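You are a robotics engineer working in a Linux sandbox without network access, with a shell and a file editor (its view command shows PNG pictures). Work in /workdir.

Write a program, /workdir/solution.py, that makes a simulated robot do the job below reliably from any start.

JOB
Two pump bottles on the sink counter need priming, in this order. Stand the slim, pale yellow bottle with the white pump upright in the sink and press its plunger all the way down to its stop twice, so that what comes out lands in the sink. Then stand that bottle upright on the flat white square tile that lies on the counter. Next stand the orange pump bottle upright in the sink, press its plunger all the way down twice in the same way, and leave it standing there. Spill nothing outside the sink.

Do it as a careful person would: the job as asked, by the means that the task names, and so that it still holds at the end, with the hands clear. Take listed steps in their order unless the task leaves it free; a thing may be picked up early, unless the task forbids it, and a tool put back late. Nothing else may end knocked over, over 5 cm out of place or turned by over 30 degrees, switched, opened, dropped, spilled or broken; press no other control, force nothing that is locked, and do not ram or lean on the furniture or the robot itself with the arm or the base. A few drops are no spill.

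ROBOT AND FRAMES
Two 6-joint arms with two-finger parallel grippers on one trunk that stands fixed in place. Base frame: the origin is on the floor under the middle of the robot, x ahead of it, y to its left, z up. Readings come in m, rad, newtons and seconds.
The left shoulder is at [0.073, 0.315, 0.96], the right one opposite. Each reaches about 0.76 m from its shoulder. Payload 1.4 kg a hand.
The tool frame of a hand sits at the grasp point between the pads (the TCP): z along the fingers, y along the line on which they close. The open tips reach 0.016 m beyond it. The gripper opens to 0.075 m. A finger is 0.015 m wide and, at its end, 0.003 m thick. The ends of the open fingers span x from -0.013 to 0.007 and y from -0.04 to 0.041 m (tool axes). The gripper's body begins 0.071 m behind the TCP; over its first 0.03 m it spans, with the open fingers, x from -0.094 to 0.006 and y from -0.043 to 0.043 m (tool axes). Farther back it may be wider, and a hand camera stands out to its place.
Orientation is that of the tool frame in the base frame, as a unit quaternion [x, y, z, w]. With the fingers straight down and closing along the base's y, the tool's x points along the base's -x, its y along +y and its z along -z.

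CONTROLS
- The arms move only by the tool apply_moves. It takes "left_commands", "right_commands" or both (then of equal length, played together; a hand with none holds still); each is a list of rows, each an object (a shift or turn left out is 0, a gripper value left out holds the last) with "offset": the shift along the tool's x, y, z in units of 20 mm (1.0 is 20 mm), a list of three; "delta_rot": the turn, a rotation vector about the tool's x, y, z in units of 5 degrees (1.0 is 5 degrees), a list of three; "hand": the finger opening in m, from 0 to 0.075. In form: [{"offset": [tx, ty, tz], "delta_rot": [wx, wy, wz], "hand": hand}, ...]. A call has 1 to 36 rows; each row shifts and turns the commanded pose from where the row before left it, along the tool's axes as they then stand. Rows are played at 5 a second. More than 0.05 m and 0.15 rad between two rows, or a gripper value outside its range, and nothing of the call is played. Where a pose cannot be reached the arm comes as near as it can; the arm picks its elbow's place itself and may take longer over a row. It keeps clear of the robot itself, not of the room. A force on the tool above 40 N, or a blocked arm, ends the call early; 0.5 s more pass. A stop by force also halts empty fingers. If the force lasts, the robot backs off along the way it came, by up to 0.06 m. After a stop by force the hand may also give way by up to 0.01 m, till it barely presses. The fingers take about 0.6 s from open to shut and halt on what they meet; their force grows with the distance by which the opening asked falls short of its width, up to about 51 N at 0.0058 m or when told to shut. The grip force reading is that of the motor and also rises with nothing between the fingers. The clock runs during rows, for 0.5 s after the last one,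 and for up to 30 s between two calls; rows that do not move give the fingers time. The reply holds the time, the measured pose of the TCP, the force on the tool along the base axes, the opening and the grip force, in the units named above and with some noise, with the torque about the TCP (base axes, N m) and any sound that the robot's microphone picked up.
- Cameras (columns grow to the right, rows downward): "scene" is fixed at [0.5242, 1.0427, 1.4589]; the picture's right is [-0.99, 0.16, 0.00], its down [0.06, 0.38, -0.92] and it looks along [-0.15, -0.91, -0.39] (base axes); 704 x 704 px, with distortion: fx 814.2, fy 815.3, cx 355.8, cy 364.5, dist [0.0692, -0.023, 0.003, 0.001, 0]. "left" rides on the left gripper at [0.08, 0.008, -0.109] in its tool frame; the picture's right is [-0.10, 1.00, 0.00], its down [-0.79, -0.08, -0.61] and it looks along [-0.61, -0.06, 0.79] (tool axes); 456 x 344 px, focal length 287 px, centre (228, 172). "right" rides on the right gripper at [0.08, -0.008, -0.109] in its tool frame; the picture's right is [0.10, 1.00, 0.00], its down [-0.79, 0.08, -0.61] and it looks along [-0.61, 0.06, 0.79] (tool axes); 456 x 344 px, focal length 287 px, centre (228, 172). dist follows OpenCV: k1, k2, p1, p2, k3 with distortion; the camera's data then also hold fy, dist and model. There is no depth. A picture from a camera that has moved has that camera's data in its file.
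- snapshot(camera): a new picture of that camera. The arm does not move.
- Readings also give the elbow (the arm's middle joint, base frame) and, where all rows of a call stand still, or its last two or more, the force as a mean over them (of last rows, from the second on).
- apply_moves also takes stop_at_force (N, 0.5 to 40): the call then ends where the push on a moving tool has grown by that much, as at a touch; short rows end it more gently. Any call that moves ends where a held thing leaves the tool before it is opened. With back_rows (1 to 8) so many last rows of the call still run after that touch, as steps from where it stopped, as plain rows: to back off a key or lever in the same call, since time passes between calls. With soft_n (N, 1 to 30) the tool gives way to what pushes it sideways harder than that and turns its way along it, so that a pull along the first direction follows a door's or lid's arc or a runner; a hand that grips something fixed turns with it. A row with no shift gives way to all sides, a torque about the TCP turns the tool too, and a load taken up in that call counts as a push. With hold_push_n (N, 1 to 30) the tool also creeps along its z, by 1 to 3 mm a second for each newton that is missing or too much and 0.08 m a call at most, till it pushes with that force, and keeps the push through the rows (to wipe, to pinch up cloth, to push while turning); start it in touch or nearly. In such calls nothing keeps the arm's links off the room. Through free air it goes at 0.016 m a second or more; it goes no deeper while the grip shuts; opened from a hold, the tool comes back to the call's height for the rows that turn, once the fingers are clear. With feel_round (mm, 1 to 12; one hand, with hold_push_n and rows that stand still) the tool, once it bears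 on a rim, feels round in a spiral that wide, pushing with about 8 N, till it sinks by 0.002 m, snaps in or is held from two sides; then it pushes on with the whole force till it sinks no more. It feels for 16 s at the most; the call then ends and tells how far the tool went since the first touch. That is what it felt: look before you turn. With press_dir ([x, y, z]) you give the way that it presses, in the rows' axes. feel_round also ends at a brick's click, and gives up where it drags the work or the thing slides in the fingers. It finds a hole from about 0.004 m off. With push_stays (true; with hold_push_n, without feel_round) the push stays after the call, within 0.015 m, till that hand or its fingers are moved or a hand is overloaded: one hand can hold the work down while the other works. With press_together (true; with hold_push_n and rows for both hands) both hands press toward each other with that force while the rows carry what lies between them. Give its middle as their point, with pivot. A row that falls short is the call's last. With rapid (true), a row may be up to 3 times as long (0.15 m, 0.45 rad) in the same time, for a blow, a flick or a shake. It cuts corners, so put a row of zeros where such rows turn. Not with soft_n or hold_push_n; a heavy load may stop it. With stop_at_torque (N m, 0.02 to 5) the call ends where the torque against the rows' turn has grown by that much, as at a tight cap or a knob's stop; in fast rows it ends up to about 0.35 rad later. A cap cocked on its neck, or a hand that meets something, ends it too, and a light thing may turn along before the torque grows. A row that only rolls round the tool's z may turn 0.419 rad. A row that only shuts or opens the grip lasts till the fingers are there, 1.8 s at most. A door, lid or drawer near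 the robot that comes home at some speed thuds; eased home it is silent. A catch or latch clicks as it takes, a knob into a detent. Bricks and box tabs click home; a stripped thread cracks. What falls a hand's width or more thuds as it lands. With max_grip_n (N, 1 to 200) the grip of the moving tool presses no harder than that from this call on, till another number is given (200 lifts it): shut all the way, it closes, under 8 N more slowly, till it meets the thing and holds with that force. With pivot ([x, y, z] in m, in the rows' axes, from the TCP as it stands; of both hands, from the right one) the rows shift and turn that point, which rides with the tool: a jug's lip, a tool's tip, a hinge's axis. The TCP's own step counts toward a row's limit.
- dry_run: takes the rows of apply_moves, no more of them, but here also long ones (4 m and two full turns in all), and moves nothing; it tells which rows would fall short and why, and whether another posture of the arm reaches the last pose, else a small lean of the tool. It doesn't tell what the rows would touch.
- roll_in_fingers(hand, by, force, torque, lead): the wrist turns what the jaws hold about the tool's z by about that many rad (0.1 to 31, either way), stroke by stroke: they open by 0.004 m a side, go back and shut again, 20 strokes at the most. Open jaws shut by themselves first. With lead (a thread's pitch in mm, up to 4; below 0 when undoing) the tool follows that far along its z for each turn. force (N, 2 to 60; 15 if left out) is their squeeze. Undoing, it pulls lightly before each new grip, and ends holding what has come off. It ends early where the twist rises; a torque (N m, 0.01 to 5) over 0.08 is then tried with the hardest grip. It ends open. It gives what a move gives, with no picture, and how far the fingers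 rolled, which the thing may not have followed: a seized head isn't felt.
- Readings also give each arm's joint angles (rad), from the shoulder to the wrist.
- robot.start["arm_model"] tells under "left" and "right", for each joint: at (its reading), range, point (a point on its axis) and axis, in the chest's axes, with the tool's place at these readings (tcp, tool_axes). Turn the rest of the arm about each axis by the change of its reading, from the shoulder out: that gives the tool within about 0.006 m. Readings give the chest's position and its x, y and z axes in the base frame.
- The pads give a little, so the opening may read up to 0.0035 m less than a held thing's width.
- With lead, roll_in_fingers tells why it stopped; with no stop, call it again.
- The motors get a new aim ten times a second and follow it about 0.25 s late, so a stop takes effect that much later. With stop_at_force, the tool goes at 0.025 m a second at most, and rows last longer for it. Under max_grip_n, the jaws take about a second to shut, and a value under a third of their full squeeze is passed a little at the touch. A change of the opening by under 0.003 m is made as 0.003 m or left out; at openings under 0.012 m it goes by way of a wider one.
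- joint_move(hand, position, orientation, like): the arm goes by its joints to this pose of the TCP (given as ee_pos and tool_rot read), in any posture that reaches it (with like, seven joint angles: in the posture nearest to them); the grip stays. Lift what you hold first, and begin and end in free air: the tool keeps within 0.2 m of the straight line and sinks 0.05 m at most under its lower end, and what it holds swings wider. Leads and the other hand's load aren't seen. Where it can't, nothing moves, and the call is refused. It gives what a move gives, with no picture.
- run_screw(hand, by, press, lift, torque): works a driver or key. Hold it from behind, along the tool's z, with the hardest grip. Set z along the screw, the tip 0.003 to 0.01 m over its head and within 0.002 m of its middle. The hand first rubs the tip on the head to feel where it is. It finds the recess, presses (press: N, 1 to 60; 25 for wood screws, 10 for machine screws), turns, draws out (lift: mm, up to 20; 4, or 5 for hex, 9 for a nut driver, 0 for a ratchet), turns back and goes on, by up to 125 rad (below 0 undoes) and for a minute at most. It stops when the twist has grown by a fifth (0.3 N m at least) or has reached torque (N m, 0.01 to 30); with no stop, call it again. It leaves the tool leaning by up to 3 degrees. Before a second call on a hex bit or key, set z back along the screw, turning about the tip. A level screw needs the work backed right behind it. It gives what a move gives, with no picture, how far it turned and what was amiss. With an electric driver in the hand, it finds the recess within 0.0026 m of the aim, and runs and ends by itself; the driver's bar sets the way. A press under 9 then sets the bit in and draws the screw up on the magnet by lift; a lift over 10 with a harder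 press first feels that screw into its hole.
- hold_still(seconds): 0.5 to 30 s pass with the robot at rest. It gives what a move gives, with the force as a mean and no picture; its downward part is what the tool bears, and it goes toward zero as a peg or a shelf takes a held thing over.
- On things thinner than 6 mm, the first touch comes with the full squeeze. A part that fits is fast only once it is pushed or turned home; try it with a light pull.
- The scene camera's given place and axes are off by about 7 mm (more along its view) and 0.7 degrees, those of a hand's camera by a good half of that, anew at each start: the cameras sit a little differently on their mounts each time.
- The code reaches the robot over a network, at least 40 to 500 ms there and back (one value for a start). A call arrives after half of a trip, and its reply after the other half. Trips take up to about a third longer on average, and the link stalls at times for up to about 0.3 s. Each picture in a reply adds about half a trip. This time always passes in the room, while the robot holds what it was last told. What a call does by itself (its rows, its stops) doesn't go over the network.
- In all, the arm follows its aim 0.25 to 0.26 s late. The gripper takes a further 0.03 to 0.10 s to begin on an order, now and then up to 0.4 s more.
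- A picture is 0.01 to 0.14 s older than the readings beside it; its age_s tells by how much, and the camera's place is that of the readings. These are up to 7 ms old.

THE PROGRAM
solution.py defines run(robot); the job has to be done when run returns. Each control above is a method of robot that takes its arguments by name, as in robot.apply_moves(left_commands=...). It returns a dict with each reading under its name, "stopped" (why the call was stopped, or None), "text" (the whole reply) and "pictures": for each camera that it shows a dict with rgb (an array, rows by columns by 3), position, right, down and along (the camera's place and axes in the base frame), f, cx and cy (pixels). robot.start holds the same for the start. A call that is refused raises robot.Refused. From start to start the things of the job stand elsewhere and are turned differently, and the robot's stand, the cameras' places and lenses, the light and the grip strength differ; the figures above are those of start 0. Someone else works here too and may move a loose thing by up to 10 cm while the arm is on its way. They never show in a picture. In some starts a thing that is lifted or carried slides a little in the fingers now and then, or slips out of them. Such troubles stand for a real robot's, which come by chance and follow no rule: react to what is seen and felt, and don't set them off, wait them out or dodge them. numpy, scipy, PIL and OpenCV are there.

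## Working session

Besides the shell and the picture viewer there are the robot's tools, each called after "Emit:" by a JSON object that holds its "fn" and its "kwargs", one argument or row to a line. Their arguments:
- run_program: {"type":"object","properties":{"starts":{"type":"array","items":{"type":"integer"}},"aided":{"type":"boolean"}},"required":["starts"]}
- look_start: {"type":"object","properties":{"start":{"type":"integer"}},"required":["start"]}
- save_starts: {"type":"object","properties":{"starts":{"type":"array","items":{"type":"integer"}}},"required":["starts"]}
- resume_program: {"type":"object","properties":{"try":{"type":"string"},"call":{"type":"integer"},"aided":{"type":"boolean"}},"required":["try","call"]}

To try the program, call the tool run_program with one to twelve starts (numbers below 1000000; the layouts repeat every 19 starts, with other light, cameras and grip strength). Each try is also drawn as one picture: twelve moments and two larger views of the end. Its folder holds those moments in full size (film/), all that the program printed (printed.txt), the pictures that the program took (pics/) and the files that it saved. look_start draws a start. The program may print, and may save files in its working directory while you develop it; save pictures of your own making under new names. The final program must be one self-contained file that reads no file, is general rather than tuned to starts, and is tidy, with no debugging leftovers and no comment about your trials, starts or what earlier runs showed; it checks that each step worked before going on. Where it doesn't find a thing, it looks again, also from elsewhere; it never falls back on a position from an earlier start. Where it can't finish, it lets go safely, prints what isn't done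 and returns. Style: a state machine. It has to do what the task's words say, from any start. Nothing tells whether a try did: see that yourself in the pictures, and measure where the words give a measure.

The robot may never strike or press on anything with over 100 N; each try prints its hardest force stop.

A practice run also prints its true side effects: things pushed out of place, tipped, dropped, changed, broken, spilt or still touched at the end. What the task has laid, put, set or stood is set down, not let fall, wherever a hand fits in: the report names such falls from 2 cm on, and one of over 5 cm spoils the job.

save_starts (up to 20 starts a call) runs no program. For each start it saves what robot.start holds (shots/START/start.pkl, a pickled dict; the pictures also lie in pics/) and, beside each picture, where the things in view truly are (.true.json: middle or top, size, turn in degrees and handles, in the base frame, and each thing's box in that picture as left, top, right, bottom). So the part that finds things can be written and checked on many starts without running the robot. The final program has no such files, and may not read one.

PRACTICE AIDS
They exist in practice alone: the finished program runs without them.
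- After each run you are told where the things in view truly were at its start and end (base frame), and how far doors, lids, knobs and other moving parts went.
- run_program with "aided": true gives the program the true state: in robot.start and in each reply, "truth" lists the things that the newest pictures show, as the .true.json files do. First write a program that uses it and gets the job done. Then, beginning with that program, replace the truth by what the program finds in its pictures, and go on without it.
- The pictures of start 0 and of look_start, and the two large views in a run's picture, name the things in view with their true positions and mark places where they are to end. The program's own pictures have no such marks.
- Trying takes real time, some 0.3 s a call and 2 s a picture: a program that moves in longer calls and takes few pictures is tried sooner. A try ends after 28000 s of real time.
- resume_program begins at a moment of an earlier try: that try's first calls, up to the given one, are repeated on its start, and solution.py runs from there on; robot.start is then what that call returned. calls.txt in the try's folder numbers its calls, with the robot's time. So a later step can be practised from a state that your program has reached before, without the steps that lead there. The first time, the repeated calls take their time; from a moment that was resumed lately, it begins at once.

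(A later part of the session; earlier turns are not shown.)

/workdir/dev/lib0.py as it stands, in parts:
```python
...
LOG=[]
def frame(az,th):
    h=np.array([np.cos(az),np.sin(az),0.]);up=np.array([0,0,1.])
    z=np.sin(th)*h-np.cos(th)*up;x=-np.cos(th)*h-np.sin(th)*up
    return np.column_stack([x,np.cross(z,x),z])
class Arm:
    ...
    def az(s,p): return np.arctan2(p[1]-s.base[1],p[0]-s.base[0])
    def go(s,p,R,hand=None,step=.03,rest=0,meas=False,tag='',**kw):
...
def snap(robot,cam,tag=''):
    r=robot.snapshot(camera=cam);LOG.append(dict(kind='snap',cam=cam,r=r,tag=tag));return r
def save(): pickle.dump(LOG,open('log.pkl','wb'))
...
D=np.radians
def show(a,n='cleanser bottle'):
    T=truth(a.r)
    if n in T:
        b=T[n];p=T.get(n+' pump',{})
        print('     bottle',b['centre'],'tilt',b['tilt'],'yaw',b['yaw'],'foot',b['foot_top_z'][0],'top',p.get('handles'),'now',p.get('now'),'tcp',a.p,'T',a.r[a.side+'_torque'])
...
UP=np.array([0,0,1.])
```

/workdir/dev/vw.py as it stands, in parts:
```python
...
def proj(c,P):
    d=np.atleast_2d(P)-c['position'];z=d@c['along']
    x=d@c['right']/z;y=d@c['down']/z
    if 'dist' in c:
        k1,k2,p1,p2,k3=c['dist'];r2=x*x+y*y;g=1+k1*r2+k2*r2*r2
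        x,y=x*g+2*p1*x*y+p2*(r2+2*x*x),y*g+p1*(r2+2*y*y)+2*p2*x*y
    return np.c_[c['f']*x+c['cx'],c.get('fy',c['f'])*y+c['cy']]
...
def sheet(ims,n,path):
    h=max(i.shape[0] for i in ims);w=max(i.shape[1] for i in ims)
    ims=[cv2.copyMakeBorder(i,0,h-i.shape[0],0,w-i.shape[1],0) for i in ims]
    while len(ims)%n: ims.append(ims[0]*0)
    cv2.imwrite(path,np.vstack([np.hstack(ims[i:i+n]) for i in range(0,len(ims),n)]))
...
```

Emit:
{"fn": "run_program", "kwargs": {
  "starts": [0],
  "aided": true
}}

```text
start 0: the program ran to its end; ended at 57 s after 47 calls; force stops 0; side effects: none; picture: runs/003_start0/film.png
truly, at the start (base frame, m): cleanser bottle middle [0.459, 0.51, 0.966], turned -68.0 degrees; care sink top [0.695, 0.14, 0.724], turned -90.0 degrees; cleanser bottle pump middle [0.457, 0.509, 1.079], slid to -0.0 (shut 0.0, open 0.013); white swatch tile middle [0.492, -0.261, 0.884], turned -127.0 degrees; shower oil bottle middle [0.49, -0.043, 0.969], turned 42.0 degrees; shower oil bottle pump middle [0.491, -0.044, 1.084], slid to -0.0 (shut 0.0, open 0.013); toothbrush middle [0.53, -0.48, 0.889], turned 0.0 degrees; dental drawer middle [0.608, -0.36, 0.747], slid to 0.0 (shut 0.0, open 0.366); measuring beaker middle [0.66, -0.126, 0.935], turned -90.0 degrees; white electric toothbrush middle [0.7, -0.39, 0.994], turned -90.0 degrees; rolled face cloth middle [0.558, -0.63, 0.899]; soap drawer middle [0.608, 0.635, 0.747], slid to 0.0 (shut 0.0, open 0.366); wax pot middle [0.57, 0.87, 0.925], turned -90.0 degrees; toothbrush charger middle [0.82, -0.39, 0.902], turned -90.0 degrees
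truly, at the end (base frame, m): cleanser bottle middle [0.601, 0.037, 0.811], turned -120.0 degrees; care sink top [0.695, 0.14, 0.724], turned -90.0 degrees; cleanser bottle pump middle [0.599, 0.038, 0.923], slid to -0.0 (shut 0.0, open 0.013); white swatch tile middle [0.492, -0.261, 0.884], turned -127.0 degrees; shower oil bottle middle [0.49, -0.043, 0.969], turned 42.0 degrees; shower oil bottle pump middle [0.491, -0.044, 1.084], slid to -0.0 (shut 0.0, open 0.013); measuring beaker middle [0.66, -0.126, 0.935], turned -90.0 degrees; swan neck tap lever middle [0.92, 0.101, 0.946], turned to 0.0 degrees (shut 0.0, open 60.0); aloe gel pump middle [0.866, -0.15, 1.039], slid to -0.0 (shut 0.0, open 0.013); aloe gel bottle middle [0.88, -0.15, 0.946], turned -90.0 degrees; soap dish middle [0.93, -0.02, 0.89], turned -90.0 degrees; swan neck tap heat knob middle [0.92, 0.18, 0.932], turned to 0.0 degrees (shut 0.0, open 90.0); toothbrush middle [0.53, -0.48, 0.889], turned 0.0 degrees; white electric toothbrush key middle [0.686, -0.39, 0.98], slid to -0.0 (shut 0.0, open 0.002); white electric toothbrush middle [0.7, -0.39, 0.994], turned -90.0 degrees
truly, parts that move: cleanser bottle pump slides from 0 (shut) to 13 (open) mm: -0 at the start, -0 to -0 on the way, -0 at the end; shower oil bottle pump slides from 0 (shut) to 13 (open) mm: -0 at the start, -0 to -0 on the way, -0 at the end; dental drawer slides from 0 (shut) to 366 (open) mm: 0 at the start, 0 to 0 on the way, 0 at the end; soap drawer slides from 0 (shut) to 366 (open) mm: 0 at the start, 0 to 0 on the way, 0 at the end; sensor soap dispenser switch turns from 0 (shut) to 56 (open) degrees: -0 at the start, -0 to -0 on the way, -0 at the end; swan neck tap heat knob turns from 0 (shut)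 to 90 (open) degrees: 0 at the start, 0 to 0 on the way, 0 at the end; swan neck tap lever turns from 0 (shut) to 60 (open) degrees: 0 at the start, 0 to 0 on the way, 0 at the end; bath thermometer key slides from 0 (shut) to 3 (open) mm: -0 at the start, -0 to -0 on the way, -0 at the end
left down t 44.6 cmd [0.595 0.04  0.889] err mm [-2.3  1.4  1.9] rot [ 0.05  0.88 -0.27] F [ 1.5 -0.8  1.6] w 0.0272 50.9 None []
     bottle [0.594, 0.04, 0.811] tilt 1 yaw -119.0 foot 0.724 top [[0.596, 0.038, 0.929]] now -0.0 tcp [0.5927 0.0414 0.8909] T [0.01, 0.17, -0.01]
left down t 45.8 cmd [0.595 0.04  0.886] err mm [-0.8  0.5  4.6] rot [ 0.08  0.36 -0.23] F [ 3.  -2.2  3.8] w 0.0272 51.4 None []
     bottle [0.596, 0.039, 0.811] tilt 1 yaw -119.0 foot 0.724 top [[0.597, 0.038, 0.929]] now -0.0 tcp [0.5942 0.0405 0.8906] T [0.04, 0.2, 0.01]
left down t 47.1 cmd [0.595 0.04  0.883] err mm [0.2 0.1 7.4] rot [ 0.12 -0.02 -0.21] F [ 2.2 -0.7  2.1] w 0.0272 50.5 None []
     bottle [0.597, 0.038, 0.811] tilt 1 yaw -119.0 foot 0.724 top [[0.598, 0.037, 0.929]] now -0.0 tcp [0.5952 0.0401 0.8904] T [0.07, 0.19, 0.01]
left down t 48.3 cmd [0.595 0.04  0.88 ] err mm [ 1.2 -0.7 10.1] rot [ 0.12 -0.4  -0.31] F [ 1.5 -0.2  3.5] w 0.0272 51.1 None []
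     bottle [0.599, 0.038, 0.811] tilt 0 yaw -119.0 foot 0.724 top [[0.599, 0.037, 0.929]] now -0.0 tcp [0.5962 0.0393 0.8901] T [0.07, 0.31, -0.03]
left down t 49.5 cmd [0.595 0.04  0.877] err mm [ 2.3 -0.7 12.9] rot [ 0.06 -0.76 -0.26] F [ 2.7 -2.   3.9] w 0.0272 51.5 None []
     bottle [0.6, 0.037, 0.811] tilt 0 yaw -120.0 foot 0.724 top [[0.6, 0.036, 0.929]] now -0.0 tcp [0.5973 0.0393 0.8899] T [0.09, 0.32, -0.02]
left open t 51.2 cmd [0.5973 0.0393 0.8899] err mm [ 0.8 -0.1  3.6] rot [ 0.04 -0.28 -0.28] F [-5.3  2.2 -0.3] w 0.0352 0.0 None []
     bottle [0.601, 0.037, 0.811] tilt 0 yaw -120.0 foot 0.724 top [[0.601, 0.037, 0.929]] now -0.0 tcp [0.5981 0.0392 0.8935] T [-0.02, -0.04, 0.0]
left open t 53.2 cmd [0.5973 0.0393 0.8899] err mm [ 0.7 -0.1  3.9] rot [ 0.12 -0.4  -0.31] F [-0.5  0.8  0. ] w 0.075 0.1 None []
     bottle [0.601, 0.037, 0.811] tilt 0 yaw -120.0 foot 0.724 top [[0.601, 0.037, 0.929]] now -0.0 tcp [0.598  0.0392 0.8938] T [-0.01, -0.01, -0.01]
left up t 55.1 cmd [0.5973 0.0393 0.9649] err mm [0.3 1.1 0.1] rot [-0.01  0.14 -0.31] F [-3.9  1.6 -1.2] w 0.075 0.0 None []
     bottle [0.601, 0.037, 0.811] tilt 0 yaw -120.0 foot 0.724 top [[0.601, 0.037, 0.929]] now -0.0 tcp [0.5976 0.0404 0.965 ] T [-0.04, -0.03, 0.03]
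left shut t 56.9 cmd [0.5973 0.0393 0.9649] err mm [0.1 1.  0.1] rot [-0.11  0.16 -0.27] F [-2.3  1.7 -0.9] w 0.0 34.5 None []
     bottle [0.601, 0.037, 0.811] tilt 0 yaw -120.0 foot 0.724 top [[0.601, 0.037, 0.929]] now -0.0 tcp [0.5974 0.0403 0.965 ] T [-0.02, 0.01, -0.02]
```

```bash
cd /workdir; sed -n 9,38p runs/003_start0/printed.txt; python3 dev/vw.py runs/003_start0; python3 - <<'E'
import sys;sys.path.insert(0,'dev')
from vw import *
L=pickle.load(open('runs/003_start0/log.pkl','rb'));ims=[]
for e in L:
    if e['kind']=='move': p=e['p']
    if e.get('cam')=='scene':
        c=e['r']['pictures']['scene'];u=proj(c,p)[0].astype(int)
        ims.append(cv2.resize(c['rgb'][max(0,u[1]-160):u[1]+100,max(0,u[0]-60):u[0]+220,::-1],None,fx=2,fy=2,interpolation=cv2.INTER_CUBIC))
sheet(ims,2,'v/b.png')
E
```

```text
left pre t 21.8 cmd [0.3705 0.4634 1.083 ] err mm [-0.2 -2.9 -2.3] rot [0.09 0.72 0.39] F [-2.9 -1.8 -3.9] w 0.0749 0.1 None []
left pre t 23.3 cmd [0.4236 0.4914 1.063 ] err mm [-1.8 -3.6 -2.2] rot [0.12 0.61 0.38] F [-5.  -2.4 -4. ] w 0.0749 0.2 None []
left at t 25.1 cmd [0.459 0.51  1.043] err mm [-2.9 -3.5 -0.8] rot [0.12 0.61 0.38] F [-3.8 -2.6 -1.5] w 0.0749 0.1 None []
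     bottle [0.459, 0.51, 0.966] tilt 0 yaw -68.0 foot 0.88 top [[0.459, 0.51, 1.085]] now -0.0 tcp [0.4561 0.5065 1.0422] T [-0.03, 0.07, -0.06]
left shut t 26.9 cmd [0.459 0.51  1.043] err mm [-1.  -2.3  1.9] rot [0.06 0.1  0.23] F [-2.5 -2.   0.2] w 0.0272 51.1 None []
     bottle [0.46, 0.51, 0.967] tilt 0 yaw -66.0 foot 0.88 top [[0.46, 0.511, 1.086]] now -0.0 tcp [0.458  0.5077 1.0449] T [0.04, -0.1, -0.04]
left lift t 29.4 cmd [0.459 0.51  1.083] err mm [-3.5 -3.6 -7.3] rot [0.   1.75 0.16] F [-4.3 -1.9 -5. ] w 0.0272 50.5 None []
     bottle [0.455, 0.508, 0.997] tilt 2 yaw -66.0 foot 0.91 top [[0.459, 0.51, 1.116]] now -0.0 tcp [0.4555 0.5064 1.0757] T [0.07, -0.08, -0.03]
left  t 31.8 cmd [0.54  0.3   1.083] err mm [-3.1 -1.  -6.8] rot [ 0.11  1.87 -0.04] F [-8.1  0.2 -6.8] w 0.0272 50.6 None []
     bottle [0.537, 0.299, 0.998] tilt 2 yaw -94.0 foot 0.911 top [[0.541, 0.299, 1.117]] now -0.0 tcp [0.5369 0.299  1.0762] T [-0.04, -0.11, -0.01]
left  t 33.5 cmd [0.6   0.18  1.073] err mm [-4.5  1.8 -9.9] rot [-0.16  2.41 -0.22] F [-10.7   2.   -8.2] w 0.0272 51.1 None []
     bottle [0.6, 0.181, 0.985] tilt 1 yaw -106.0 foot 0.898 top [[0.598, 0.181, 1.103]] now -0.0 tcp [0.5955 0.1818 1.0631] T [-0.03, -0.08, 0.01]
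left  t 35.5 cmd [0.595 0.04  0.95 ] err mm [ -8.6   4.7 -10.8] rot [ 0.03  3.   -0.31] F [-10.9   5.6  -3.9] w 0.0272 50.9 None []
     bottle [0.585, 0.045, 0.859] tilt 4 yaw -119.0 foot 0.771 top [[0.591, 0.041, 0.977]] now -0.0 tcp [0.5864 0.0447 0.9392] T [0.03, 0.14, -0.04]
left  t 37.1 cmd [0.595 0.04  0.907] err mm [-5.   2.4 -4.4] rot [ 0.14  1.72 -0.24] F [ 2.2 -1.3  0.4] w 0.0272 50.8 None []
     bottle [0.59, 0.042, 0.822] tilt 2 yaw -119.0 foot 0.735 top [[0.594, 0.039, 0.941]] now -0.0 tcp [0.59   0.0424 0.9026] T [0.01, 0.04, -0.01]
left down t 38.4 cmd [0.595 0.04  0.904] err mm [-5.1  2.3 -3.2] rot [ 0.14  1.72 -0.24] F [ 0.5  0.  -0.5] w 0.0272 51.4 None []
     bottle [0.59, 0.042, 0.821] tilt 2 yaw -119.0 foot 0.733 top [[0.594, 0.039, 0.939]] now -0.0 tcp [0.5899 0.0423 0.9008] T [0.02, 0.09, 0.01]
left down t 39.6 cmd [0.595 0.04  0.901] err mm [-6.1  2.8 -4.3] rot [ 0.07  2.   -0.24] F [-1.4  0.5 -0.3] w 0.0272 51.5 None []
     bottle [0.589, 0.043, 0.816] tilt 3 yaw -119.0 foot 0.729 top [[0.593, 0.04, 0.935]] now -0.0 tcp [0.5889 0.0428 0.8967] T [-0.02, 0.07, 0.02]
left down t 40.9 cmd [0.595 0.04  0.898] err mm [-5.3  2.7 -3.7] rot [ 0.05  1.89 -0.23] F [-0.2  0.1  0.7] w 0.0272 51.4 None []
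     bottle [0.589, 0.042, 0.814] tilt 2 yaw -119.0 foot 0.727 top [[0.594, 0.04, 0.933]] now -0.0 tcp [0.5897 0.0427 0.8943] T [-0.02, 0.07, -0.02]
left down t 42.1 cmd [0.595 0.04  0.895] err mm [-5.2  2.5 -2.8] rot [ 0.05  1.89 -0.23] F [-0.5 -0.1  0.8] w 0.0272 50.7 None []
     bottle [0.59, 0.042, 0.812] tilt 2 yaw -119.0 foot 0.725 top [[0.594, 0.039, 0.93]] now -0.0 tcp [0.5898 0.0425 0.8922] T [-0.01, 0.09, -0.03]
left down t 43.4 cmd [0.595 0.04  0.892] err mm [-3.9  2.2 -1. ] rot [ 0.07  1.37 -0.19] F [1.  0.1 0.6] w 0.0272 51.1 None []
     bottle [0.592, 0.041, 0.811] tilt 2 yaw -119.0 foot 0.724 top [[0.595, 0.039, 0.93]] now -0.0 tcp [0.5911 0.0422 0.891 ] T [0.03, 0.17, -0.03]
left down t 44.6 cmd [0.595 0.04  0.889] err mm [-2.3  1.4  1.9] rot [ 0.05  0.88 -0.27] F [ 1.5 -0.8  1.6] w 0.0272 50.9 None []
     bottle [0.594, 0.04, 0.811] tilt 1 yaw -119.0 foot 0.724 top [[0.596, 0.038, 0.929]] now -0.0 tcp [0.5927 0.0414 0.8909] T [0.01, 0.17, -0.01]
left down t 45.8 cmd [0.595 0.04  0.886] err mm [-0.8  0.5  4.6] rot [ 0.08  0.36 -0.23] F [ 3.  -2.2  3.8] w 0.0272 51.4 None []
     bottle [0.596, 0.039, 0.811] tilt 1 yaw -119.0 foot 0.724 top [[0.597, 0.038, 0.929]] now -0.0 tcp [0.5942 0.0405 0.8906] T [0.04, 0.2, 0.01]
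```

View /workdir/v/a.png

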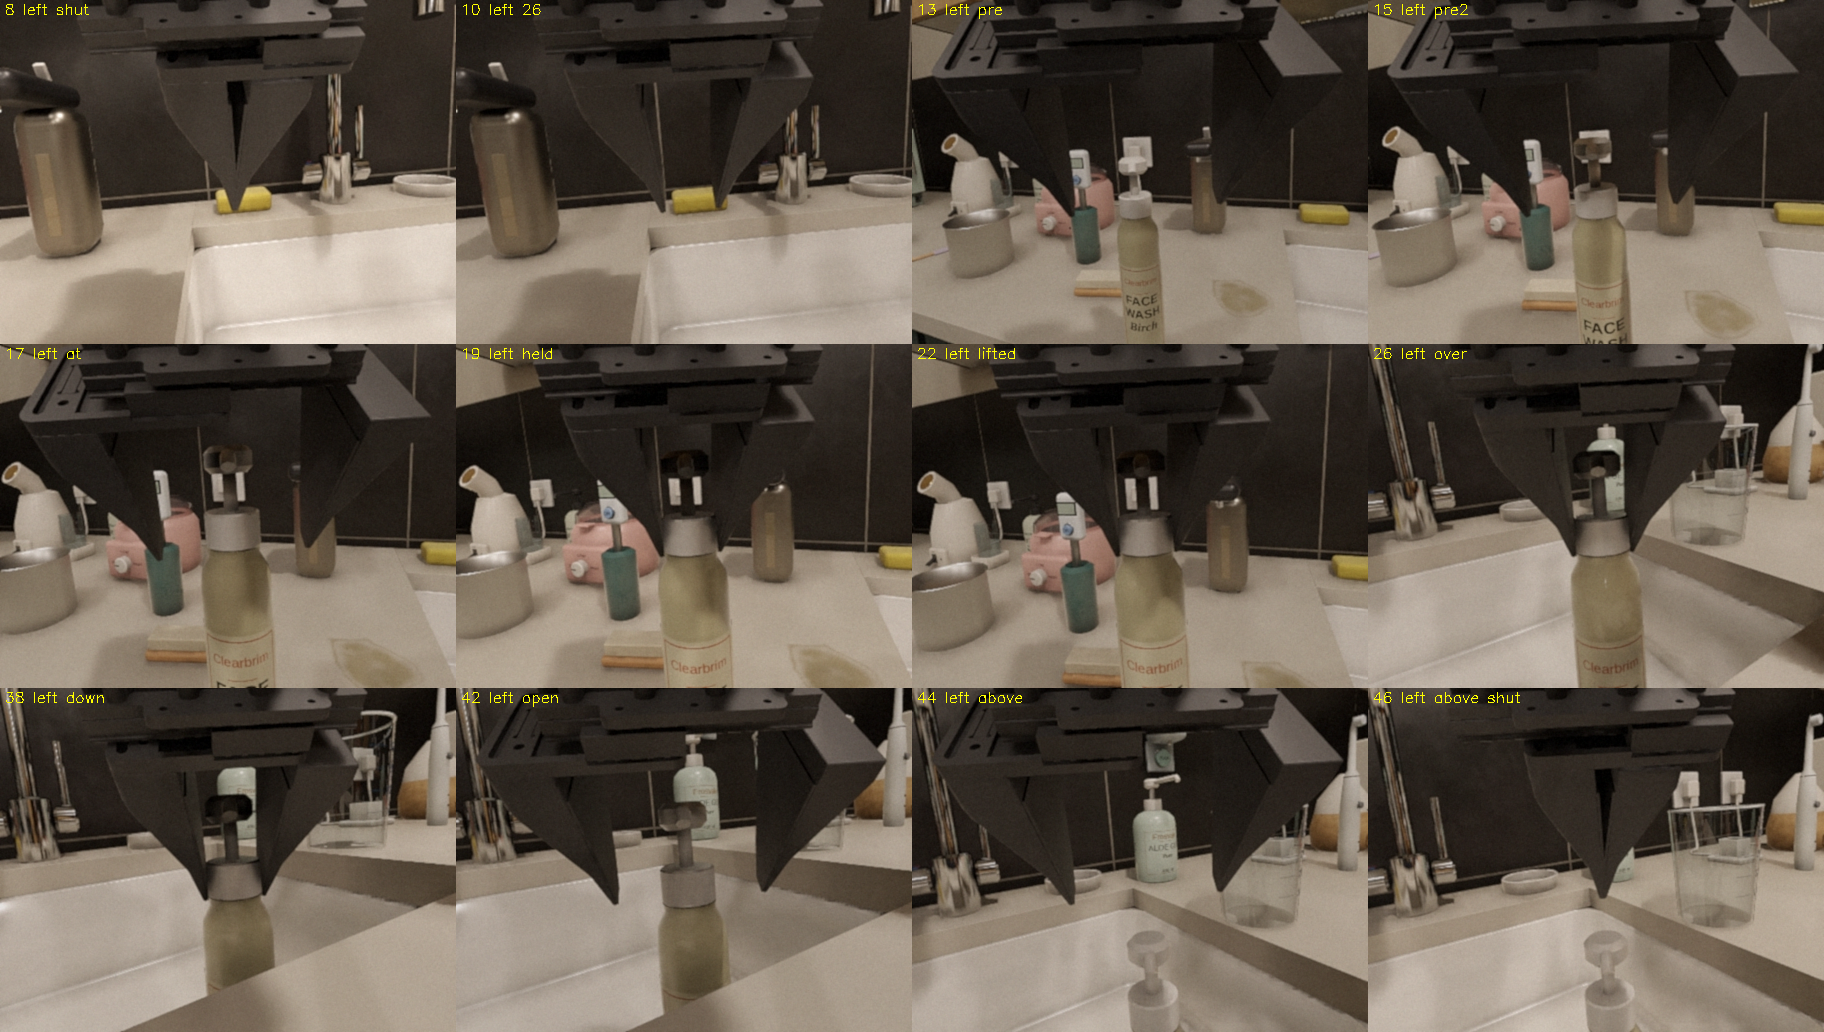

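View /workdir/v/b.png

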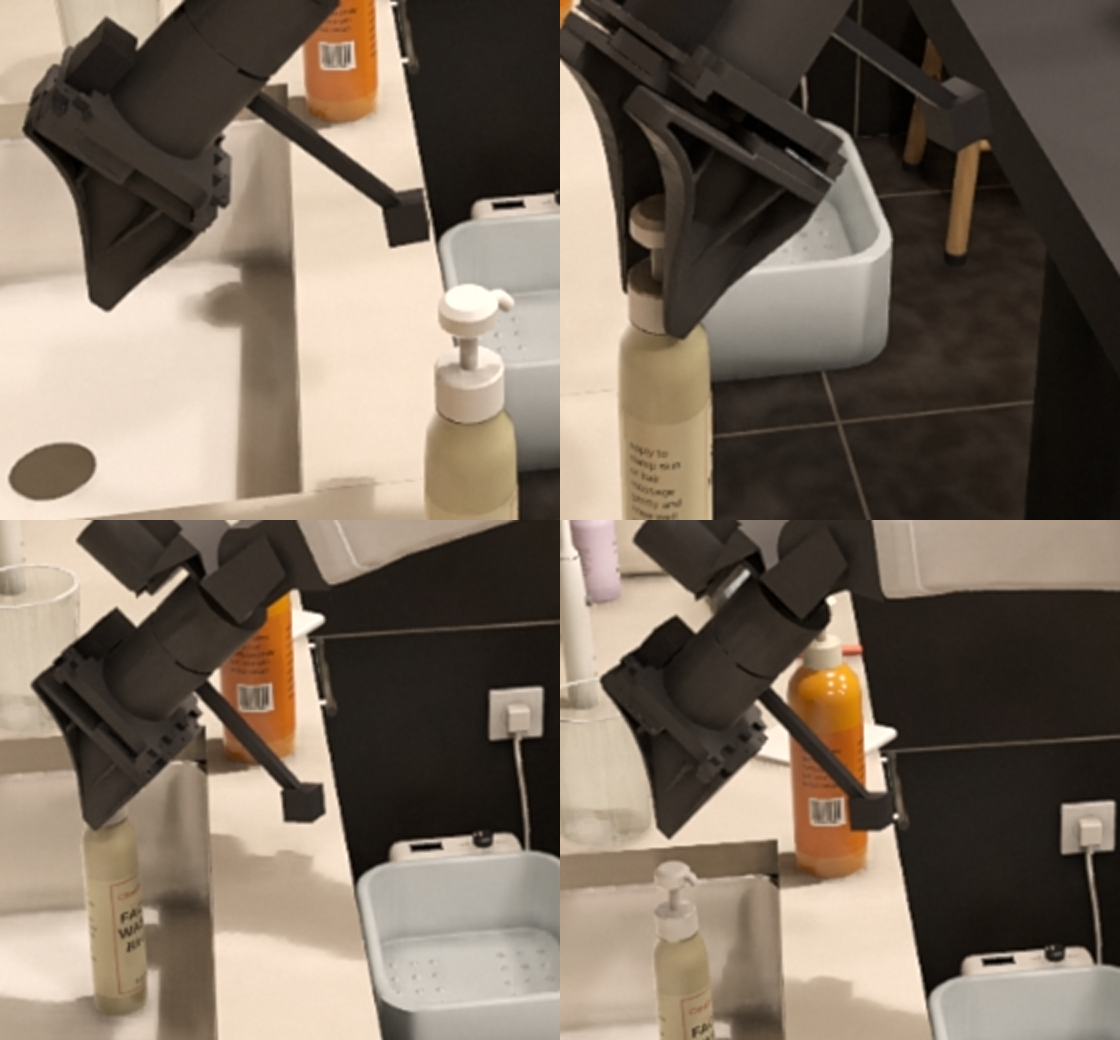

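```bash
cd /workdir; cat >> dev/lib0.py <<'E'
class Chain:
    def __init__(s,start,side):
        m=start['arm_model'][side];c=np.array(start['chest position'])
        s.use=[i for i,a in enumerate(m['axis']) if np.linalg.norm(a)>.5]
        s.at=np.array(m['at'])[s.use];s.axis=np.array(m['axis'])[s.use];s.axis/=np.linalg.norm(s.axis,axis=1)[:,None]
        s.pt=np.array(m['point'])[s.use]+c;s.tcp=np.array(m['tcp'])+c;s.R=Rot.from_matrix(np.array(m['tool_axes']).T).as_matrix();s.rng=np.array(m['range'])[s.use]
    def fk(s,q):
        R=np.eye(3);t=np.zeros(3);ax=[];pt=[]
        Q=Rot.from_rotvec(s.axis*(q-s.at)[:,None]).as_matrix()
        for i in range(6):
            ax.append(R@s.axis[i]);pt.append(R@s.pt[i]+t)
            t=t+R@(s.pt[i]-Q[i]@s.pt[i]);R=R@Q[i]
        p=R@s.tcp+t;ax=np.array(ax)
        return p,R@s.R,np.vstack([np.cross(ax,p-np.array(pt)).T,ax.T])
    def ik(s,p,R,q):
        q=np.array(q,float)
        for _ in range(50):
            a,B,J=s.fk(q);e=np.r_[p-a,Rot.from_matrix(R@B.T).as_rotvec()]
            if np.linalg.norm(e)<1e-6:break
            d=np.linalg.solve(J.T@J+1e-5*np.eye(6),J.T@e);q+=d*min(1,.3/np.abs(d).max())
        return q
E
python3 - <<'E'
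import sys;sys.path.insert(0,'dev')
from lib0 import *
np.set_printoptions(precision=3,suppress=True,linewidth=200)
A=[];B=[]
for run in ('002','003'):
  L=pickle.load(open(f'runs/{run}_start0/log.pkl','rb'))
  ch=Chain(L[0]['r'],'left')
  for e in L:
    if e['kind']=='move' and e['side']=='left':
        r=e['r'];q=np.array(r['left_joint angles'])[ch.use];p,R,J=ch.fk(q)
        Rm=Rot.from_quat(r['left_tool_rot']).as_matrix()
        qm=ch.ik(np.array(r['left_ee_pos']),Rm,q)
        qc=ch.ik(e['p'],e['R'],q);tau=J.T@np.r_[r['left_wrist_force'],r['left_torque']]
        A.append(qm-qc);B.append(tau)
        if run=='003':print(e['tag'][:5].ljust(5),(p-r['left_ee_pos']).round(4)*1000,(qm-qc)*1000//1,tau.round(2))
A=np.array(A);B=np.array(B)
print((A*B).sum(0)/(A*A).sum(0), (B*B).sum(0)/(A*B).sum(0))
E
```

```text
back  [ 0.  -0.1 -0.1] [ 6.  7. -6. -8. -3. -5.] [-0.03 -0.17 -1.17 -0.94  0.1  -0.1 ]
up    [-0.1 -0.1  0.3] [ 5.  2.  9. -5.  6.  1.] [ 0.48  0.02 -0.47 -0.44 -0.38  0.17]
      [-0.  -0.1 -0.2] [-7. -5.  9.  6. -2.  2.] [-0.25  0.88  2.11  1.4   0.15 -0.08]
      [0.2 0.2 1. ] [  4. -13.  11.  -3.   5.   9.] [-0.03  0.44  1.52  1.36  0.04  0.08]
      [-0.1  0.4  0. ] [  7. -15.  15.  -7.   8.   8.] [ 0.07 -0.06 -0.13 -0.11 -0.04  0.02]
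      [ 0.1 -0.4 -0.3] [ 2. 13.  0. -3.  0. -1.] [ 0.07  1.37  1.76  0.55 -0.01 -0.03]
pre   [-0.2 -0.2 -0.2] [9. 3. 0. 9. 4. 0.] [ 0.16  0.93  1.97  1.26 -0.12 -0.01]
pre   [ 0.1 -0.6  0.2] [ 6. -5.  8.  7.  2. -2.] [ 0.01  1.09  2.5   1.77 -0.03 -0.06]
at    [-0.   0.1 -0.4] [ 4. -8.  6. 11.  1. -4.] [ 0.3   0.34  1.45  1.22 -0.13 -0.02]
shut  [-0.4 -0.4 -0.2] [ 4. -6. -3.  9.  1. -1.] [ 0.32 -0.46  0.36  0.52 -0.14  0.  ]
lift  [-0.  -0.2 -0.1] [ 4.  2. 11. 16.  2.  0.] [-0.11  1.48  2.38  1.5   0.05 -0.05]
      [ 0.1  0.2 -0.4] [ 1. 13. -7. 26. -1.  1.] [-0.08  2.06  3.38  2.43 -0.01  0.01]
      [ 0.1  0.5 -0.1] [-2. 13. -6. 34.  1.  3.] [ 0.18  3.13  4.05  3.24 -0.06  0.03]
      [ 0.4  0.2 -0.5] [-2.  5.  7. 39. -2.  4.] [-0.13  2.6   4.    3.22 -0.   -0.02]
      [ 0.  -0.3  0.2] [-2.  4. -5. 30. -4.  3.] [ 0.13 -0.33 -0.7  -0.55 -0.05  0.01]
down  [-0.  -0.2  0.2] [-1.  3. -9. 34. -3.  3.] [-0.14  0.35  0.17  0.06  0.03  0.01]
down  [ 0.  -0.2  0.1] [-1.  3. -6. 37. -2.  3.] [ 0.08  0.32  0.52  0.4  -0.05  0.05]
down  [-0.3 -0.4  0.5] [ -1.   4. -10.  38.  -2.   3.] [ 0.02 -0.33 -0.15  0.02 -0.05  0.02]
down  [ 0.1 -0.3 -0.3] [ -1.   4. -15.  42.  -2.   3.] [ 0.21 -0.35 -0.12  0.07 -0.11  0.02]
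down  [-0.4 -0.5 -0.6] [ -2.   1. -11.  32.  -3.   2.] [-0.28 -0.24 -0.27 -0.09  0.03 -0.01]
down  [ 0.1  0.6 -0.7] [ -2.  -1. -16.  30.  -2.   3.] [ 0.05 -0.88 -0.86 -0.4  -0.07  0.04]
down  [-0.  -0.5 -0.2] [ -1.  -3. -18.  26.  -3.   3.] [ 0.39 -2.24 -2.13 -1.05 -0.14  0.07]
down  [-0.4 -0.3 -0.8] [ -2.  -6. -20.  24.  -3.   2.] [-0.21 -1.17 -1.15 -0.54  0.05  0.01]
down  [-0.1 -0.2 -0.4] [ -1.  -8. -23.  23.  -3.   4.] [-0.25 -1.81 -1.37 -0.44  0.    0.01]
down  [-0.2  0.7 -0.4] [ -2. -12. -25.  22.  -2.   3.] [ 0.39 -2.15 -1.97 -0.86 -0.16  0.05]
open  [-0.   0.3 -0.2] [-2. -4. -7.  4. -2.  3.] [ 0.2   0.51  1.45  1.18 -0.06  0.01]
open  [-0.  -0.   0.1] [-2. -6. -2.  0. -4.  4.] [-0.29  0.04  0.18  0.15  0.07 -0.03]
up    [ 0.2 -0.   0.5] [-3.  2. -7.  6. -2.  3.] [ 0.12  0.62  1.11  0.98 -0.04  0.05]
shut  [-0.4  0.1 -0.5] [-2.  2. -7.  6.  0.  3.] [-0.3   0.51  0.81  0.7   0.06 -0.02]
[ 25.092  57.836  58.763  19.98  -15.606   7.025] [135.291 338.487 355.554 158.391 -72.617  34.514]
```

```bash
cd /workdir; python3 - <<'E'
import pickle
d=pickle.load(open('shots/0/start.pkl','rb'))
open('dev/model0.py','w').write('MODEL0='+repr({'arm_model':d['arm_model'],'chest position':d['chest position']})+'\n')
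E
cat dev/lib0.py dev/model0.py - > solution.py <<'E'
def run(robot):
  try:
    np.set_printoptions(precision=4,suppress=True,linewidth=200)
    LOG.append(dict(kind='start',r=robot.start,tag='start'))
    print(list(robot.start))
    a=Arm(robot,'left');ch=Chain(MODEL0,'left')
    R=frame(a.az([.595,.04]),D(42));a.cp=np.array([0.5973,0.0393,0.9649]);a.cR=R
    a.go(a.cp-.014*UP,R,rest=1);show(a)
    K=np.array([80,80,80,10,10,10.])
    p0=a.cp.copy();p0[2]=.945;m0=a.p
    q=np.array(a.r['left_joint angles'])[ch.use];q0=ch.ik(p0,R,q);J=ch.fk(q0)[2]
    for f in list(np.arange(0,26,1.))+[20,15,10,5,2,0]:
        p,Rc,_=ch.fk(ch.ik(p0,R,q0)-J[2]*f/K)
        a.go(p,Rc,rest=2,tag=f'f{f}');show(a)
        q=ch.ik(a.p,a.R,q0);print('     dq',((q-ch.ik(p,Rc,q0))*1000).round(),'dev',((a.p-m0)*1000).round(1),np.degrees(Rot.from_matrix(R.T@a.R).as_rotvec()).round(2),a.r.get('left_mean force'))
        p0[:2]-=.7*(a.p-m0)[:2]
        if a.r['stopped'] or np.linalg.norm((a.p-m0)[:2])>.015 or a.p[2]<.92: break
        if f==25: snap(robot,'scene');snap(robot,'left')
    snap(robot,'scene');snap(robot,'left')
  finally: save()
E
tail -3 runs/003_start0/calls.txt
```

```text
45 56.9 s apply_moves
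46 57.0 s snapshot
47 57.2 s snapshot
```

Emit:
{"fn": "resume_program", "kwargs": {
  "try": "003_start0",
  "call": 45,
  "aided": true
}}

```text
start 0: the program ran to its end; ended at 99 s after 37 calls; force stops 0; side effects: cleanser pump was pressed out of turn; cleanser pump is still touched; picture: runs/004_start0/film.png
truly, at the start (base frame, m): cleanser bottle middle [0.459, 0.51, 0.966], turned -68.0 degrees; care sink top [0.695, 0.14, 0.724], turned -90.0 degrees; cleanser bottle pump middle [0.457, 0.509, 1.079], slid to -0.0 (shut 0.0, open 0.013); white swatch tile middle [0.492, -0.261, 0.884], turned -127.0 degrees; shower oil bottle middle [0.49, -0.043, 0.969], turned 42.0 degrees; shower oil bottle pump middle [0.491, -0.044, 1.084], slid to -0.0 (shut 0.0, open 0.013); toothbrush middle [0.53, -0.48, 0.889], turned 0.0 degrees; dental drawer middle [0.608, -0.36, 0.747], slid to 0.0 (shut 0.0, open 0.366); measuring beaker middle [0.66, -0.126, 0.935], turned -90.0 degrees; white electric toothbrush middle [0.7, -0.39, 0.994], turned -90.0 degrees; rolled face cloth middle [0.558, -0.63, 0.899]; soap drawer middle [0.608, 0.635, 0.747], slid to 0.0 (shut 0.0, open 0.366); wax pot middle [0.57, 0.87, 0.925], turned -90.0 degrees; toothbrush charger middle [0.82, -0.39, 0.902], turned -90.0 degrees
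truly, at the end (base frame, m): cleanser bottle middle [0.6, 0.037, 0.811], turned -120.0 degrees; care sink top [0.695, 0.14, 0.724], turned -90.0 degrees; cleanser bottle pump middle [0.599, 0.038, 0.923], slid to -0.0 (shut 0.0, open 0.013); white swatch tile middle [0.492, -0.261, 0.884], turned -127.0 degrees; shower oil bottle middle [0.49, -0.043, 0.969], turned 42.0 degrees; measuring beaker middle [0.66, -0.126, 0.935], turned -90.0 degrees; swan neck tap lever middle [0.92, 0.101, 0.946], turned to 0.0 degrees (shut 0.0, open 60.0); aloe gel bottle middle [0.88, -0.15, 0.946], turned -90.0 degrees; aloe gel pump middle [0.866, -0.15, 1.039], slid to -0.0 (shut 0.0, open 0.013); soap dish middle [0.93, -0.02, 0.89], turned -90.0 degrees; swan neck tap heat knob middle [0.92, 0.18, 0.932], turned to 0.0 degrees (shut 0.0, open 90.0); toothbrush middle [0.53, -0.48, 0.889], turned 0.0 degrees; white electric toothbrush key middle [0.686, -0.39, 0.98], slid to -0.0 (shut 0.0, open 0.002); white electric toothbrush middle [0.7, -0.39, 0.994], turned -90.0 degrees; dental drawer middle [0.608, -0.36, 0.747], slid to 0.0 (shut 0.0, open 0.366)
truly, parts that move: cleanser bottle pump slides from 0 (shut) to 13 (open) mm: -0 at the start, -0 to 13 on the way, -0 at the end; shower oil bottle pump slides from 0 (shut) to 13 (open) mm: -0 at the start, -0 to -0 on the way, -0 at the end; dental drawer slides from 0 (shut) to 366 (open) mm: 0 at the start, 0 to 0 on the way, 0 at the end; soap drawer slides from 0 (shut) to 366 (open) mm: 0 at the start, 0 to 0 on the way, 0 at the end; aloe gel pump slides from 0 (shut) to 13 (open) mm: -0 at the start, -0 to -0 on the way, -0 at the end; swan neck tap lever turns from 0 (shut) to 60 (open) degrees: 0 at the start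, 0 to 0 on the way, 0 at the end; swan neck tap heat knob turns from 0 (shut) to 90 (open) degrees: 0 at the start, 0 to 0 on the way, 0 at the end; white electric toothbrush key slides from 0 (shut) to 2 (open) mm: -0 at the start, -0 to -0 on the way, -0 at the end
ow 0.013 tcp [0.5931 0.0421 0.9219] T [-0.06, -0.18, -0.01]
     dq [   0. -157. -122. -228.    5.   -2.] dev [ -2.5   1.1 -23.2] [-0.25  6.46  0.15] [-1.72, 0.73, 22.25]
left f20 t 92.1 cmd [0.5299 0.0721 0.8162] err mm [ 68.  -31.5 109.4] rot [ -0.2  -23.07   0.05] F [-4.   1.5 17.4] w 0.0 34.2 None []
     bottle [0.602, 0.037, 0.811] tilt 1 yaw -120.0 foot 0.724 top [[0.603, 0.036, 0.916]] now 0.013 tcp [0.5979 0.0406 0.9256] T [-0.07, -0.18, 0.0]
     dq [  -1. -131.  -87. -185.    2.   -2.] dev [  2.3  -0.4 -19.5] [-0.17  5.32  0.08] [-3.53, 1.66, 17.13]
left f15 t 93.5 cmd [0.5517 0.0611 0.8434] err mm [ 50.1 -23.3  86.1] rot [ -0.18 -17.57   0.04] F [-1.8  1.  12.7] w 0.0 34.3 None []
     bottle [0.603, 0.036, 0.811] tilt 2 yaw -119.0 foot 0.724 top [[0.607, 0.034, 0.919]] now 0.0108 tcp [0.6018 0.0378 0.9295] T [-0.05, -0.14, -0.04]
     dq [  -1.  -92.  -72. -143.    2.   -2.] dev [  6.2  -3.2 -15.6] [-0.17  3.72  0.07] [-1.39, 0.64, 12.82]
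left f10 t 95.0 cmd [0.569  0.0528 0.8743] err mm [ 36.3 -16.6  60.7] rot [ -0.07 -12.62  -0.04] F [ 2.5 -0.6  8.7] w 0.0 33.8 None []
     bottle [0.604, 0.035, 0.811] tilt 3 yaw -120.0 foot 0.724 top [[0.61, 0.033, 0.923]] now 0.0071 tcp [0.6053 0.0362 0.935 ] T [-0.03, -0.13, -0.01]
     dq [  -1.  -49.  -63. -108.    0.   -0.] dev [  9.7  -4.8 -10.1] [-0.08  1.57 -0.04] [2.55, -1.21, 9.27]
left f5 t 96.4 cmd [0.582  0.0465 0.9084] err mm [18.1 -8.2 31.3] rot [-0.15 -6.41 -0.05] F [-0.7 -0.6  4.5] w 0.0 34.0 None []
     bottle [0.602, 0.037, 0.811] tilt 1 yaw -120.0 foot 0.724 top [[0.604, 0.036, 0.926]] now 0.0034 tcp [0.6001 0.0383 0.9397] T [-0.05, -0.03, 0.01]
     dq [ -0. -21. -35. -55.   3.   1.] dev [ 4.5 -2.7 -5.4] [-0.16  0.69 -0.04] [-0.01, -0.21, 4.35]
left f2 t 97.7 cmd [0.5898 0.0431 0.93  ] err mm [ 9.4 -4.3 12.6] rot [-0.16 -2.78  0.01] F [ 1.1 -0.7  2.3] w 0.0 33.7 None []
     bottle [0.601, 0.037, 0.811] tilt 1 yaw -120.0 foot 0.724 top [[0.603, 0.036, 0.928]] now 0.0012 tcp [0.5992 0.0388 0.9426] T [-0.02, -0.05, -0.01]
     dq [  0.   3. -31. -20.   3.   0.] dev [ 3.6 -2.2 -2.5] [-0.15  0.06  0.01] [0.62, -0.05, 1.75]
left f0 t 98.9 cmd [0.5941 0.0413 0.945 ] err mm [ 5.5 -0.8 -0.5] rot [-0.22 -0.44 -0.18] F [11.8 -6.   4. ] w 0.0 34.5 None []
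     bottle [0.6, 0.037, 0.811] tilt 0 yaw -120.0 foot 0.724 top [[0.6, 0.037, 0.929]] now -0.0 tcp [0.5996 0.0405 0.9445] T [0.07, 0.06, 0.06]
     dq [ -2.  22. -33.   3.   2.   1.] dev [ 4.  -0.5 -0.6] [-0.22 -0.44 -0.18] [3.21, -1.43, 0.08]
```

```bash
cd /workdir; python3 - <<'E'
import re
t=open('runs/004_start0/printed.txt').read().split('\n')
print(t[0])
for i,l in enumerate(t):
    if l.startswith('left f'):
        print(l.split()[1],re.search(r'tilt \S+',t[i+1])[0],re.search(r'top.*now \S+',t[i+1])[0],re.sub(' +',' ',t[i+2]))
E
```

```text
['stopped', 'text', 't', 'left_ee_pos', 'left_tool_rot', 'left_wrist_force', 'left_mean force', 'left_torque', 'left_gripper_width', 'left_grip_force', 'left_joint angles', 'left_elbow', 'right_ee_pos', 'right_tool_rot', 'right_wrist_force', 'right_mean force', 'right_torque', 'right_gripper_width', 'right_grip_force', 'right_joint angles', 'right_elbow', "left joints allow a turn about the tool's z of", 'chest position', 'chest axes', 'truth', 'pictures', 'arm_model']
f0.0 tilt 1 top [[0.602, 0.036, 0.929]] now -0.0  dq [ -1. 7. -10. 1. 2. 3.] dev [ 3.4 -1.7 -0.7] [-0.15 -0.08 -0.23] [7.1, -3.21, 2.82]
f1.0 tilt 0 top [[0.601, 0.037, 0.929]] now -0.0  dq [ -2. -3. -6. -22. 0. 3.] dev [ 1.7 -0.5 -0.9] [-0.09 -0.36 -0.23] [8.51, -3.95, 3.39]
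f2.0 tilt 0 top [[0.601, 0.037, 0.929]] now 0.0002  dq [ -1. -6. -14. -38. 0. 1.] dev [ 1.4 -0.8 -1.8] [-0.07 -0.45 -0.11] [6.78, -2.9, 3.31]
f3.0 tilt 0 top [[0.6, 0.038, 0.927]] now 0.0016  dq [ -2. -6. -27. -45. -1. -1.] dev [ 0.9 -0.5 -3.4] [ 0.02 -0.23 -0.03] [3.82, -2.24, 3.89]
f4.0 tilt 0 top [[0.599, 0.038, 0.927]] now 0.002  dq [ -0. -15. -26. -61. 1. -0.] dev [-0.3 -0.3 -3.9] [-0.09 -0.21 0.01] [2.89, -1.08, 3.64]
f5.0 tilt 1 top [[0.599, 0.038, 0.927]] now 0.0024  dq [ -1. -27. -20. -80. 1. 1.] dev [-0.6 0.6 -4.5] [-0.13 -0.22 -0.09] [5.4, -2.54, 4.89]
f6.0 tilt 2 top [[0.596, 0.04, 0.927]] now 0.0024  dq [ -0. -37. -28. -72. 3. 1.] dev [-3.8 1.5 -4.6] [-0.16 0.69 -0.04] [-3.61, 1.78, 3.52]
f7.0 tilt 1 top [[0.596, 0.039, 0.926]] now 0.003  dq [ -2. -44. -33. -75. -0. 0.] dev [-2.4 2.1 -5.5] [-0.08 1.18 -0.13] [-1.03, 0.28, 5.38]
f8.0 tilt 1 top [[0.598, 0.038, 0.926]] now 0.0037  dq [ -1. -54. -28. -96. -1. -3.] dev [-1.2 0.2 -6.8] [0.01 1.16 0.1 ] [-5.16, 2.72, 4.94]
f9.0 tilt 0 top [[0.599, 0.038, 0.925]] now 0.0044  dq [ -1. -61. -31. -109. -1. -2.] dev [-0.9 -0.1 -7.9] [0.03 1.31 0.07] [-5.05, 2.79, 5.42]
f10.0 tilt 0 top [[0.599, 0.038, 0.924]] now 0.0053  dq [ -2. -62. -43. -116. -0. -1.] dev [ 0.2 0.7 -9. ] [-0.07 1.53 -0.01] [0.93, -0.86, 8.03]
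f11.0 tilt 0 top [[0.6, 0.038, 0.923]] now 0.0064  dq [ -1. -72. -38. -136. -0. -2.] dev [ -0.4 -0.1 -10.4] [-0.03 1.54 0.09] [1.04, -0.77, 9.36]
f12.0 tilt 0 top [[0.6, 0.038, 0.922]] now 0.0067  dq [ -1. -74. -53. -137. 1. -2.] dev [ -0.7 0. -11.1] [-0.07 1.92 0.08] [-0.98, 0.24, 9.02]
f13.0 tilt 0 top [[0.6, 0.037, 0.92]] now 0.0089  dq [ -2. -84. -42. -162. 1. -0.] dev [ -0.3 0.8 -13.8] [-0.12 1.95 -0.05] [1.12, -0.39, 11.0]
f14.0 tilt 0 top [[0.6, 0.037, 0.921]] now 0.0085  dq [ -1. -96. -38. -179. 3. -2.] dev [ -1. 0.3 -14. ] [-0.19 1.98 0.1 ] [0.09, -0.16, 11.27]
f15.0 tilt 0 top [[0.6, 0.037, 0.919]] now 0.0096  dq [ -2. -93. -59. -174. 2. -2.] dev [ -0.7 0.8 -15.3] [-0.18 2.57 0.07] [-1.93, 1.35, 11.97]
f16.0 tilt 0 top [[0.6, 0.037, 0.919]] now 0.0103  dq [ -0. -101. -62. -184. 1. -2.] dev [ -1.4 0. -16.3] [-0.1 2.82 0.13] [-1.28, 0.49, 12.94]
f17.0 tilt 0 top [[0.6, 0.037, 0.918]] now 0.0114  dq [ -1. -107. -65. -195. 3. -1.] dev [ -0.8 0.9 -17.7] [-0.21 3.09 0.02] [-1.6, 0.47, 13.54]
f18.0 tilt 0 top [[0.6, 0.037, 0.916]] now 0.0128  dq [ -0. -112. -71. -202. 1. -3.] dev [ -1.5 0.1 -19.1] [-0.06 3.46 0.18] [0.75, -0.08, 15.19]
f19.0 tilt 0 top [[0.6, 0.037, 0.916]] now 0.0129  dq [ -0. -119. -78. -209. 3. -1.] dev [ -1.2 0.4 -19.5] [-0.17 3.72 0.07] [-0.16, -0.06, 15.83]
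f20.0 tilt 0 top [[0.6, 0.037, 0.916]] now 0.013  dq [ 0. -127. -81. -219. 1. -3.] dev [ -1.4 0.3 -19.8] [-0.08 3.94 0.16] [-1.46, 0.91, 15.99]
f21.0 tilt 0 top [[0.6, 0.037, 0.916]] now 0.013  dq [ 1. -127. -99. -212. 6. -1.] dev [ -1.9 1.2 -21.5] [-0.31 4.71 0.07] [-1.18, 0.84, 17.7]
f22.0 tilt 0 top [[0.6, 0.037, 0.916]] now 0.013  dq [ -0. -137. -97. -222. 4. -2.] dev [ -2.1 1.2 -22.5] [-0.21 5.07 0.12] [0.55, -0.11, 19.21]
f23.0 tilt 0 top [[0.6, 0.037, 0.916]] now 0.013  dq [ 0. -137. -118. -214. 3. -3.] dev [ -2.2 0.9 -22.7] [-0.17 5.71 0.17] [-2.08, 1.13, 19.01]
f24.0 tilt 0 top [[0.6, 0.037, 0.916]] now 0.013  dq [ -1. -147. -119. -222. 2. -1.] dev [ -2.1 1.3 -23. ] [-0.15 6.05 0.02] [-2.73, 1.24, 21.03]
f25.0 tilt 0 top [[0.6, 0.037, 0.916]] now 0.013  dq [ 0. -157. -122. -228. 5. -2.] dev [ -2.5 1.1 -23.2] [-0.25 6.46 0.15] [-1.72, 0.73, 22.25]
f20 tilt 1 top [[0.603, 0.036, 0.916]] now 0.013  dq [ -1. -131. -87. -185. 2. -2.] dev [ 2.3 -0.4 -19.5] [-0.17 5.32 0.08] [-3.53, 1.66, 17.13]
f15 tilt 2 top [[0.607, 0.034, 0.919]] now 0.0108  dq [ -1. -92. -72. -143. 2. -2.] dev [ 6.2 -3.2 -15.6] [-0.17 3.72 0.07] [-1.39, 0.64, 12.82]
f10 tilt 3 top [[0.61, 0.033, 0.923]] now 0.0071  dq [ -1. -49. -63. -108. 0. -0.] dev [ 9.7 -4.8 -10.1] [-0.08 1.57 -0.04] [2.55, -1.21, 9.27]
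f5 tilt 1 top [[0.604, 0.036, 0.926]] now 0.0034  dq [ -0. -21. -35. -55. 3. 1.] dev [ 4.5 -2.7 -5.4] [-0.16 0.69 -0.04] [-0.01, -0.21, 4.35]
f2 tilt 1 top [[0.603, 0.036, 0.928]] now 0.0012  dq [ 0. 3. -31. -20. 3. 0.] dev [ 3.6 -2.2 -2.5] [-0.15 0.06 0.01] [0.62, -0.05, 1.75]
f0 tilt 0 top [[0.6, 0.037, 0.929]] now -0.0  dq [ -2. 22. -33. 3. 2. 1.] dev [ 4. -0.5 -0.6] [-0.22 -0.44 -0.18] [3.21, -1.43, 0.08]
```

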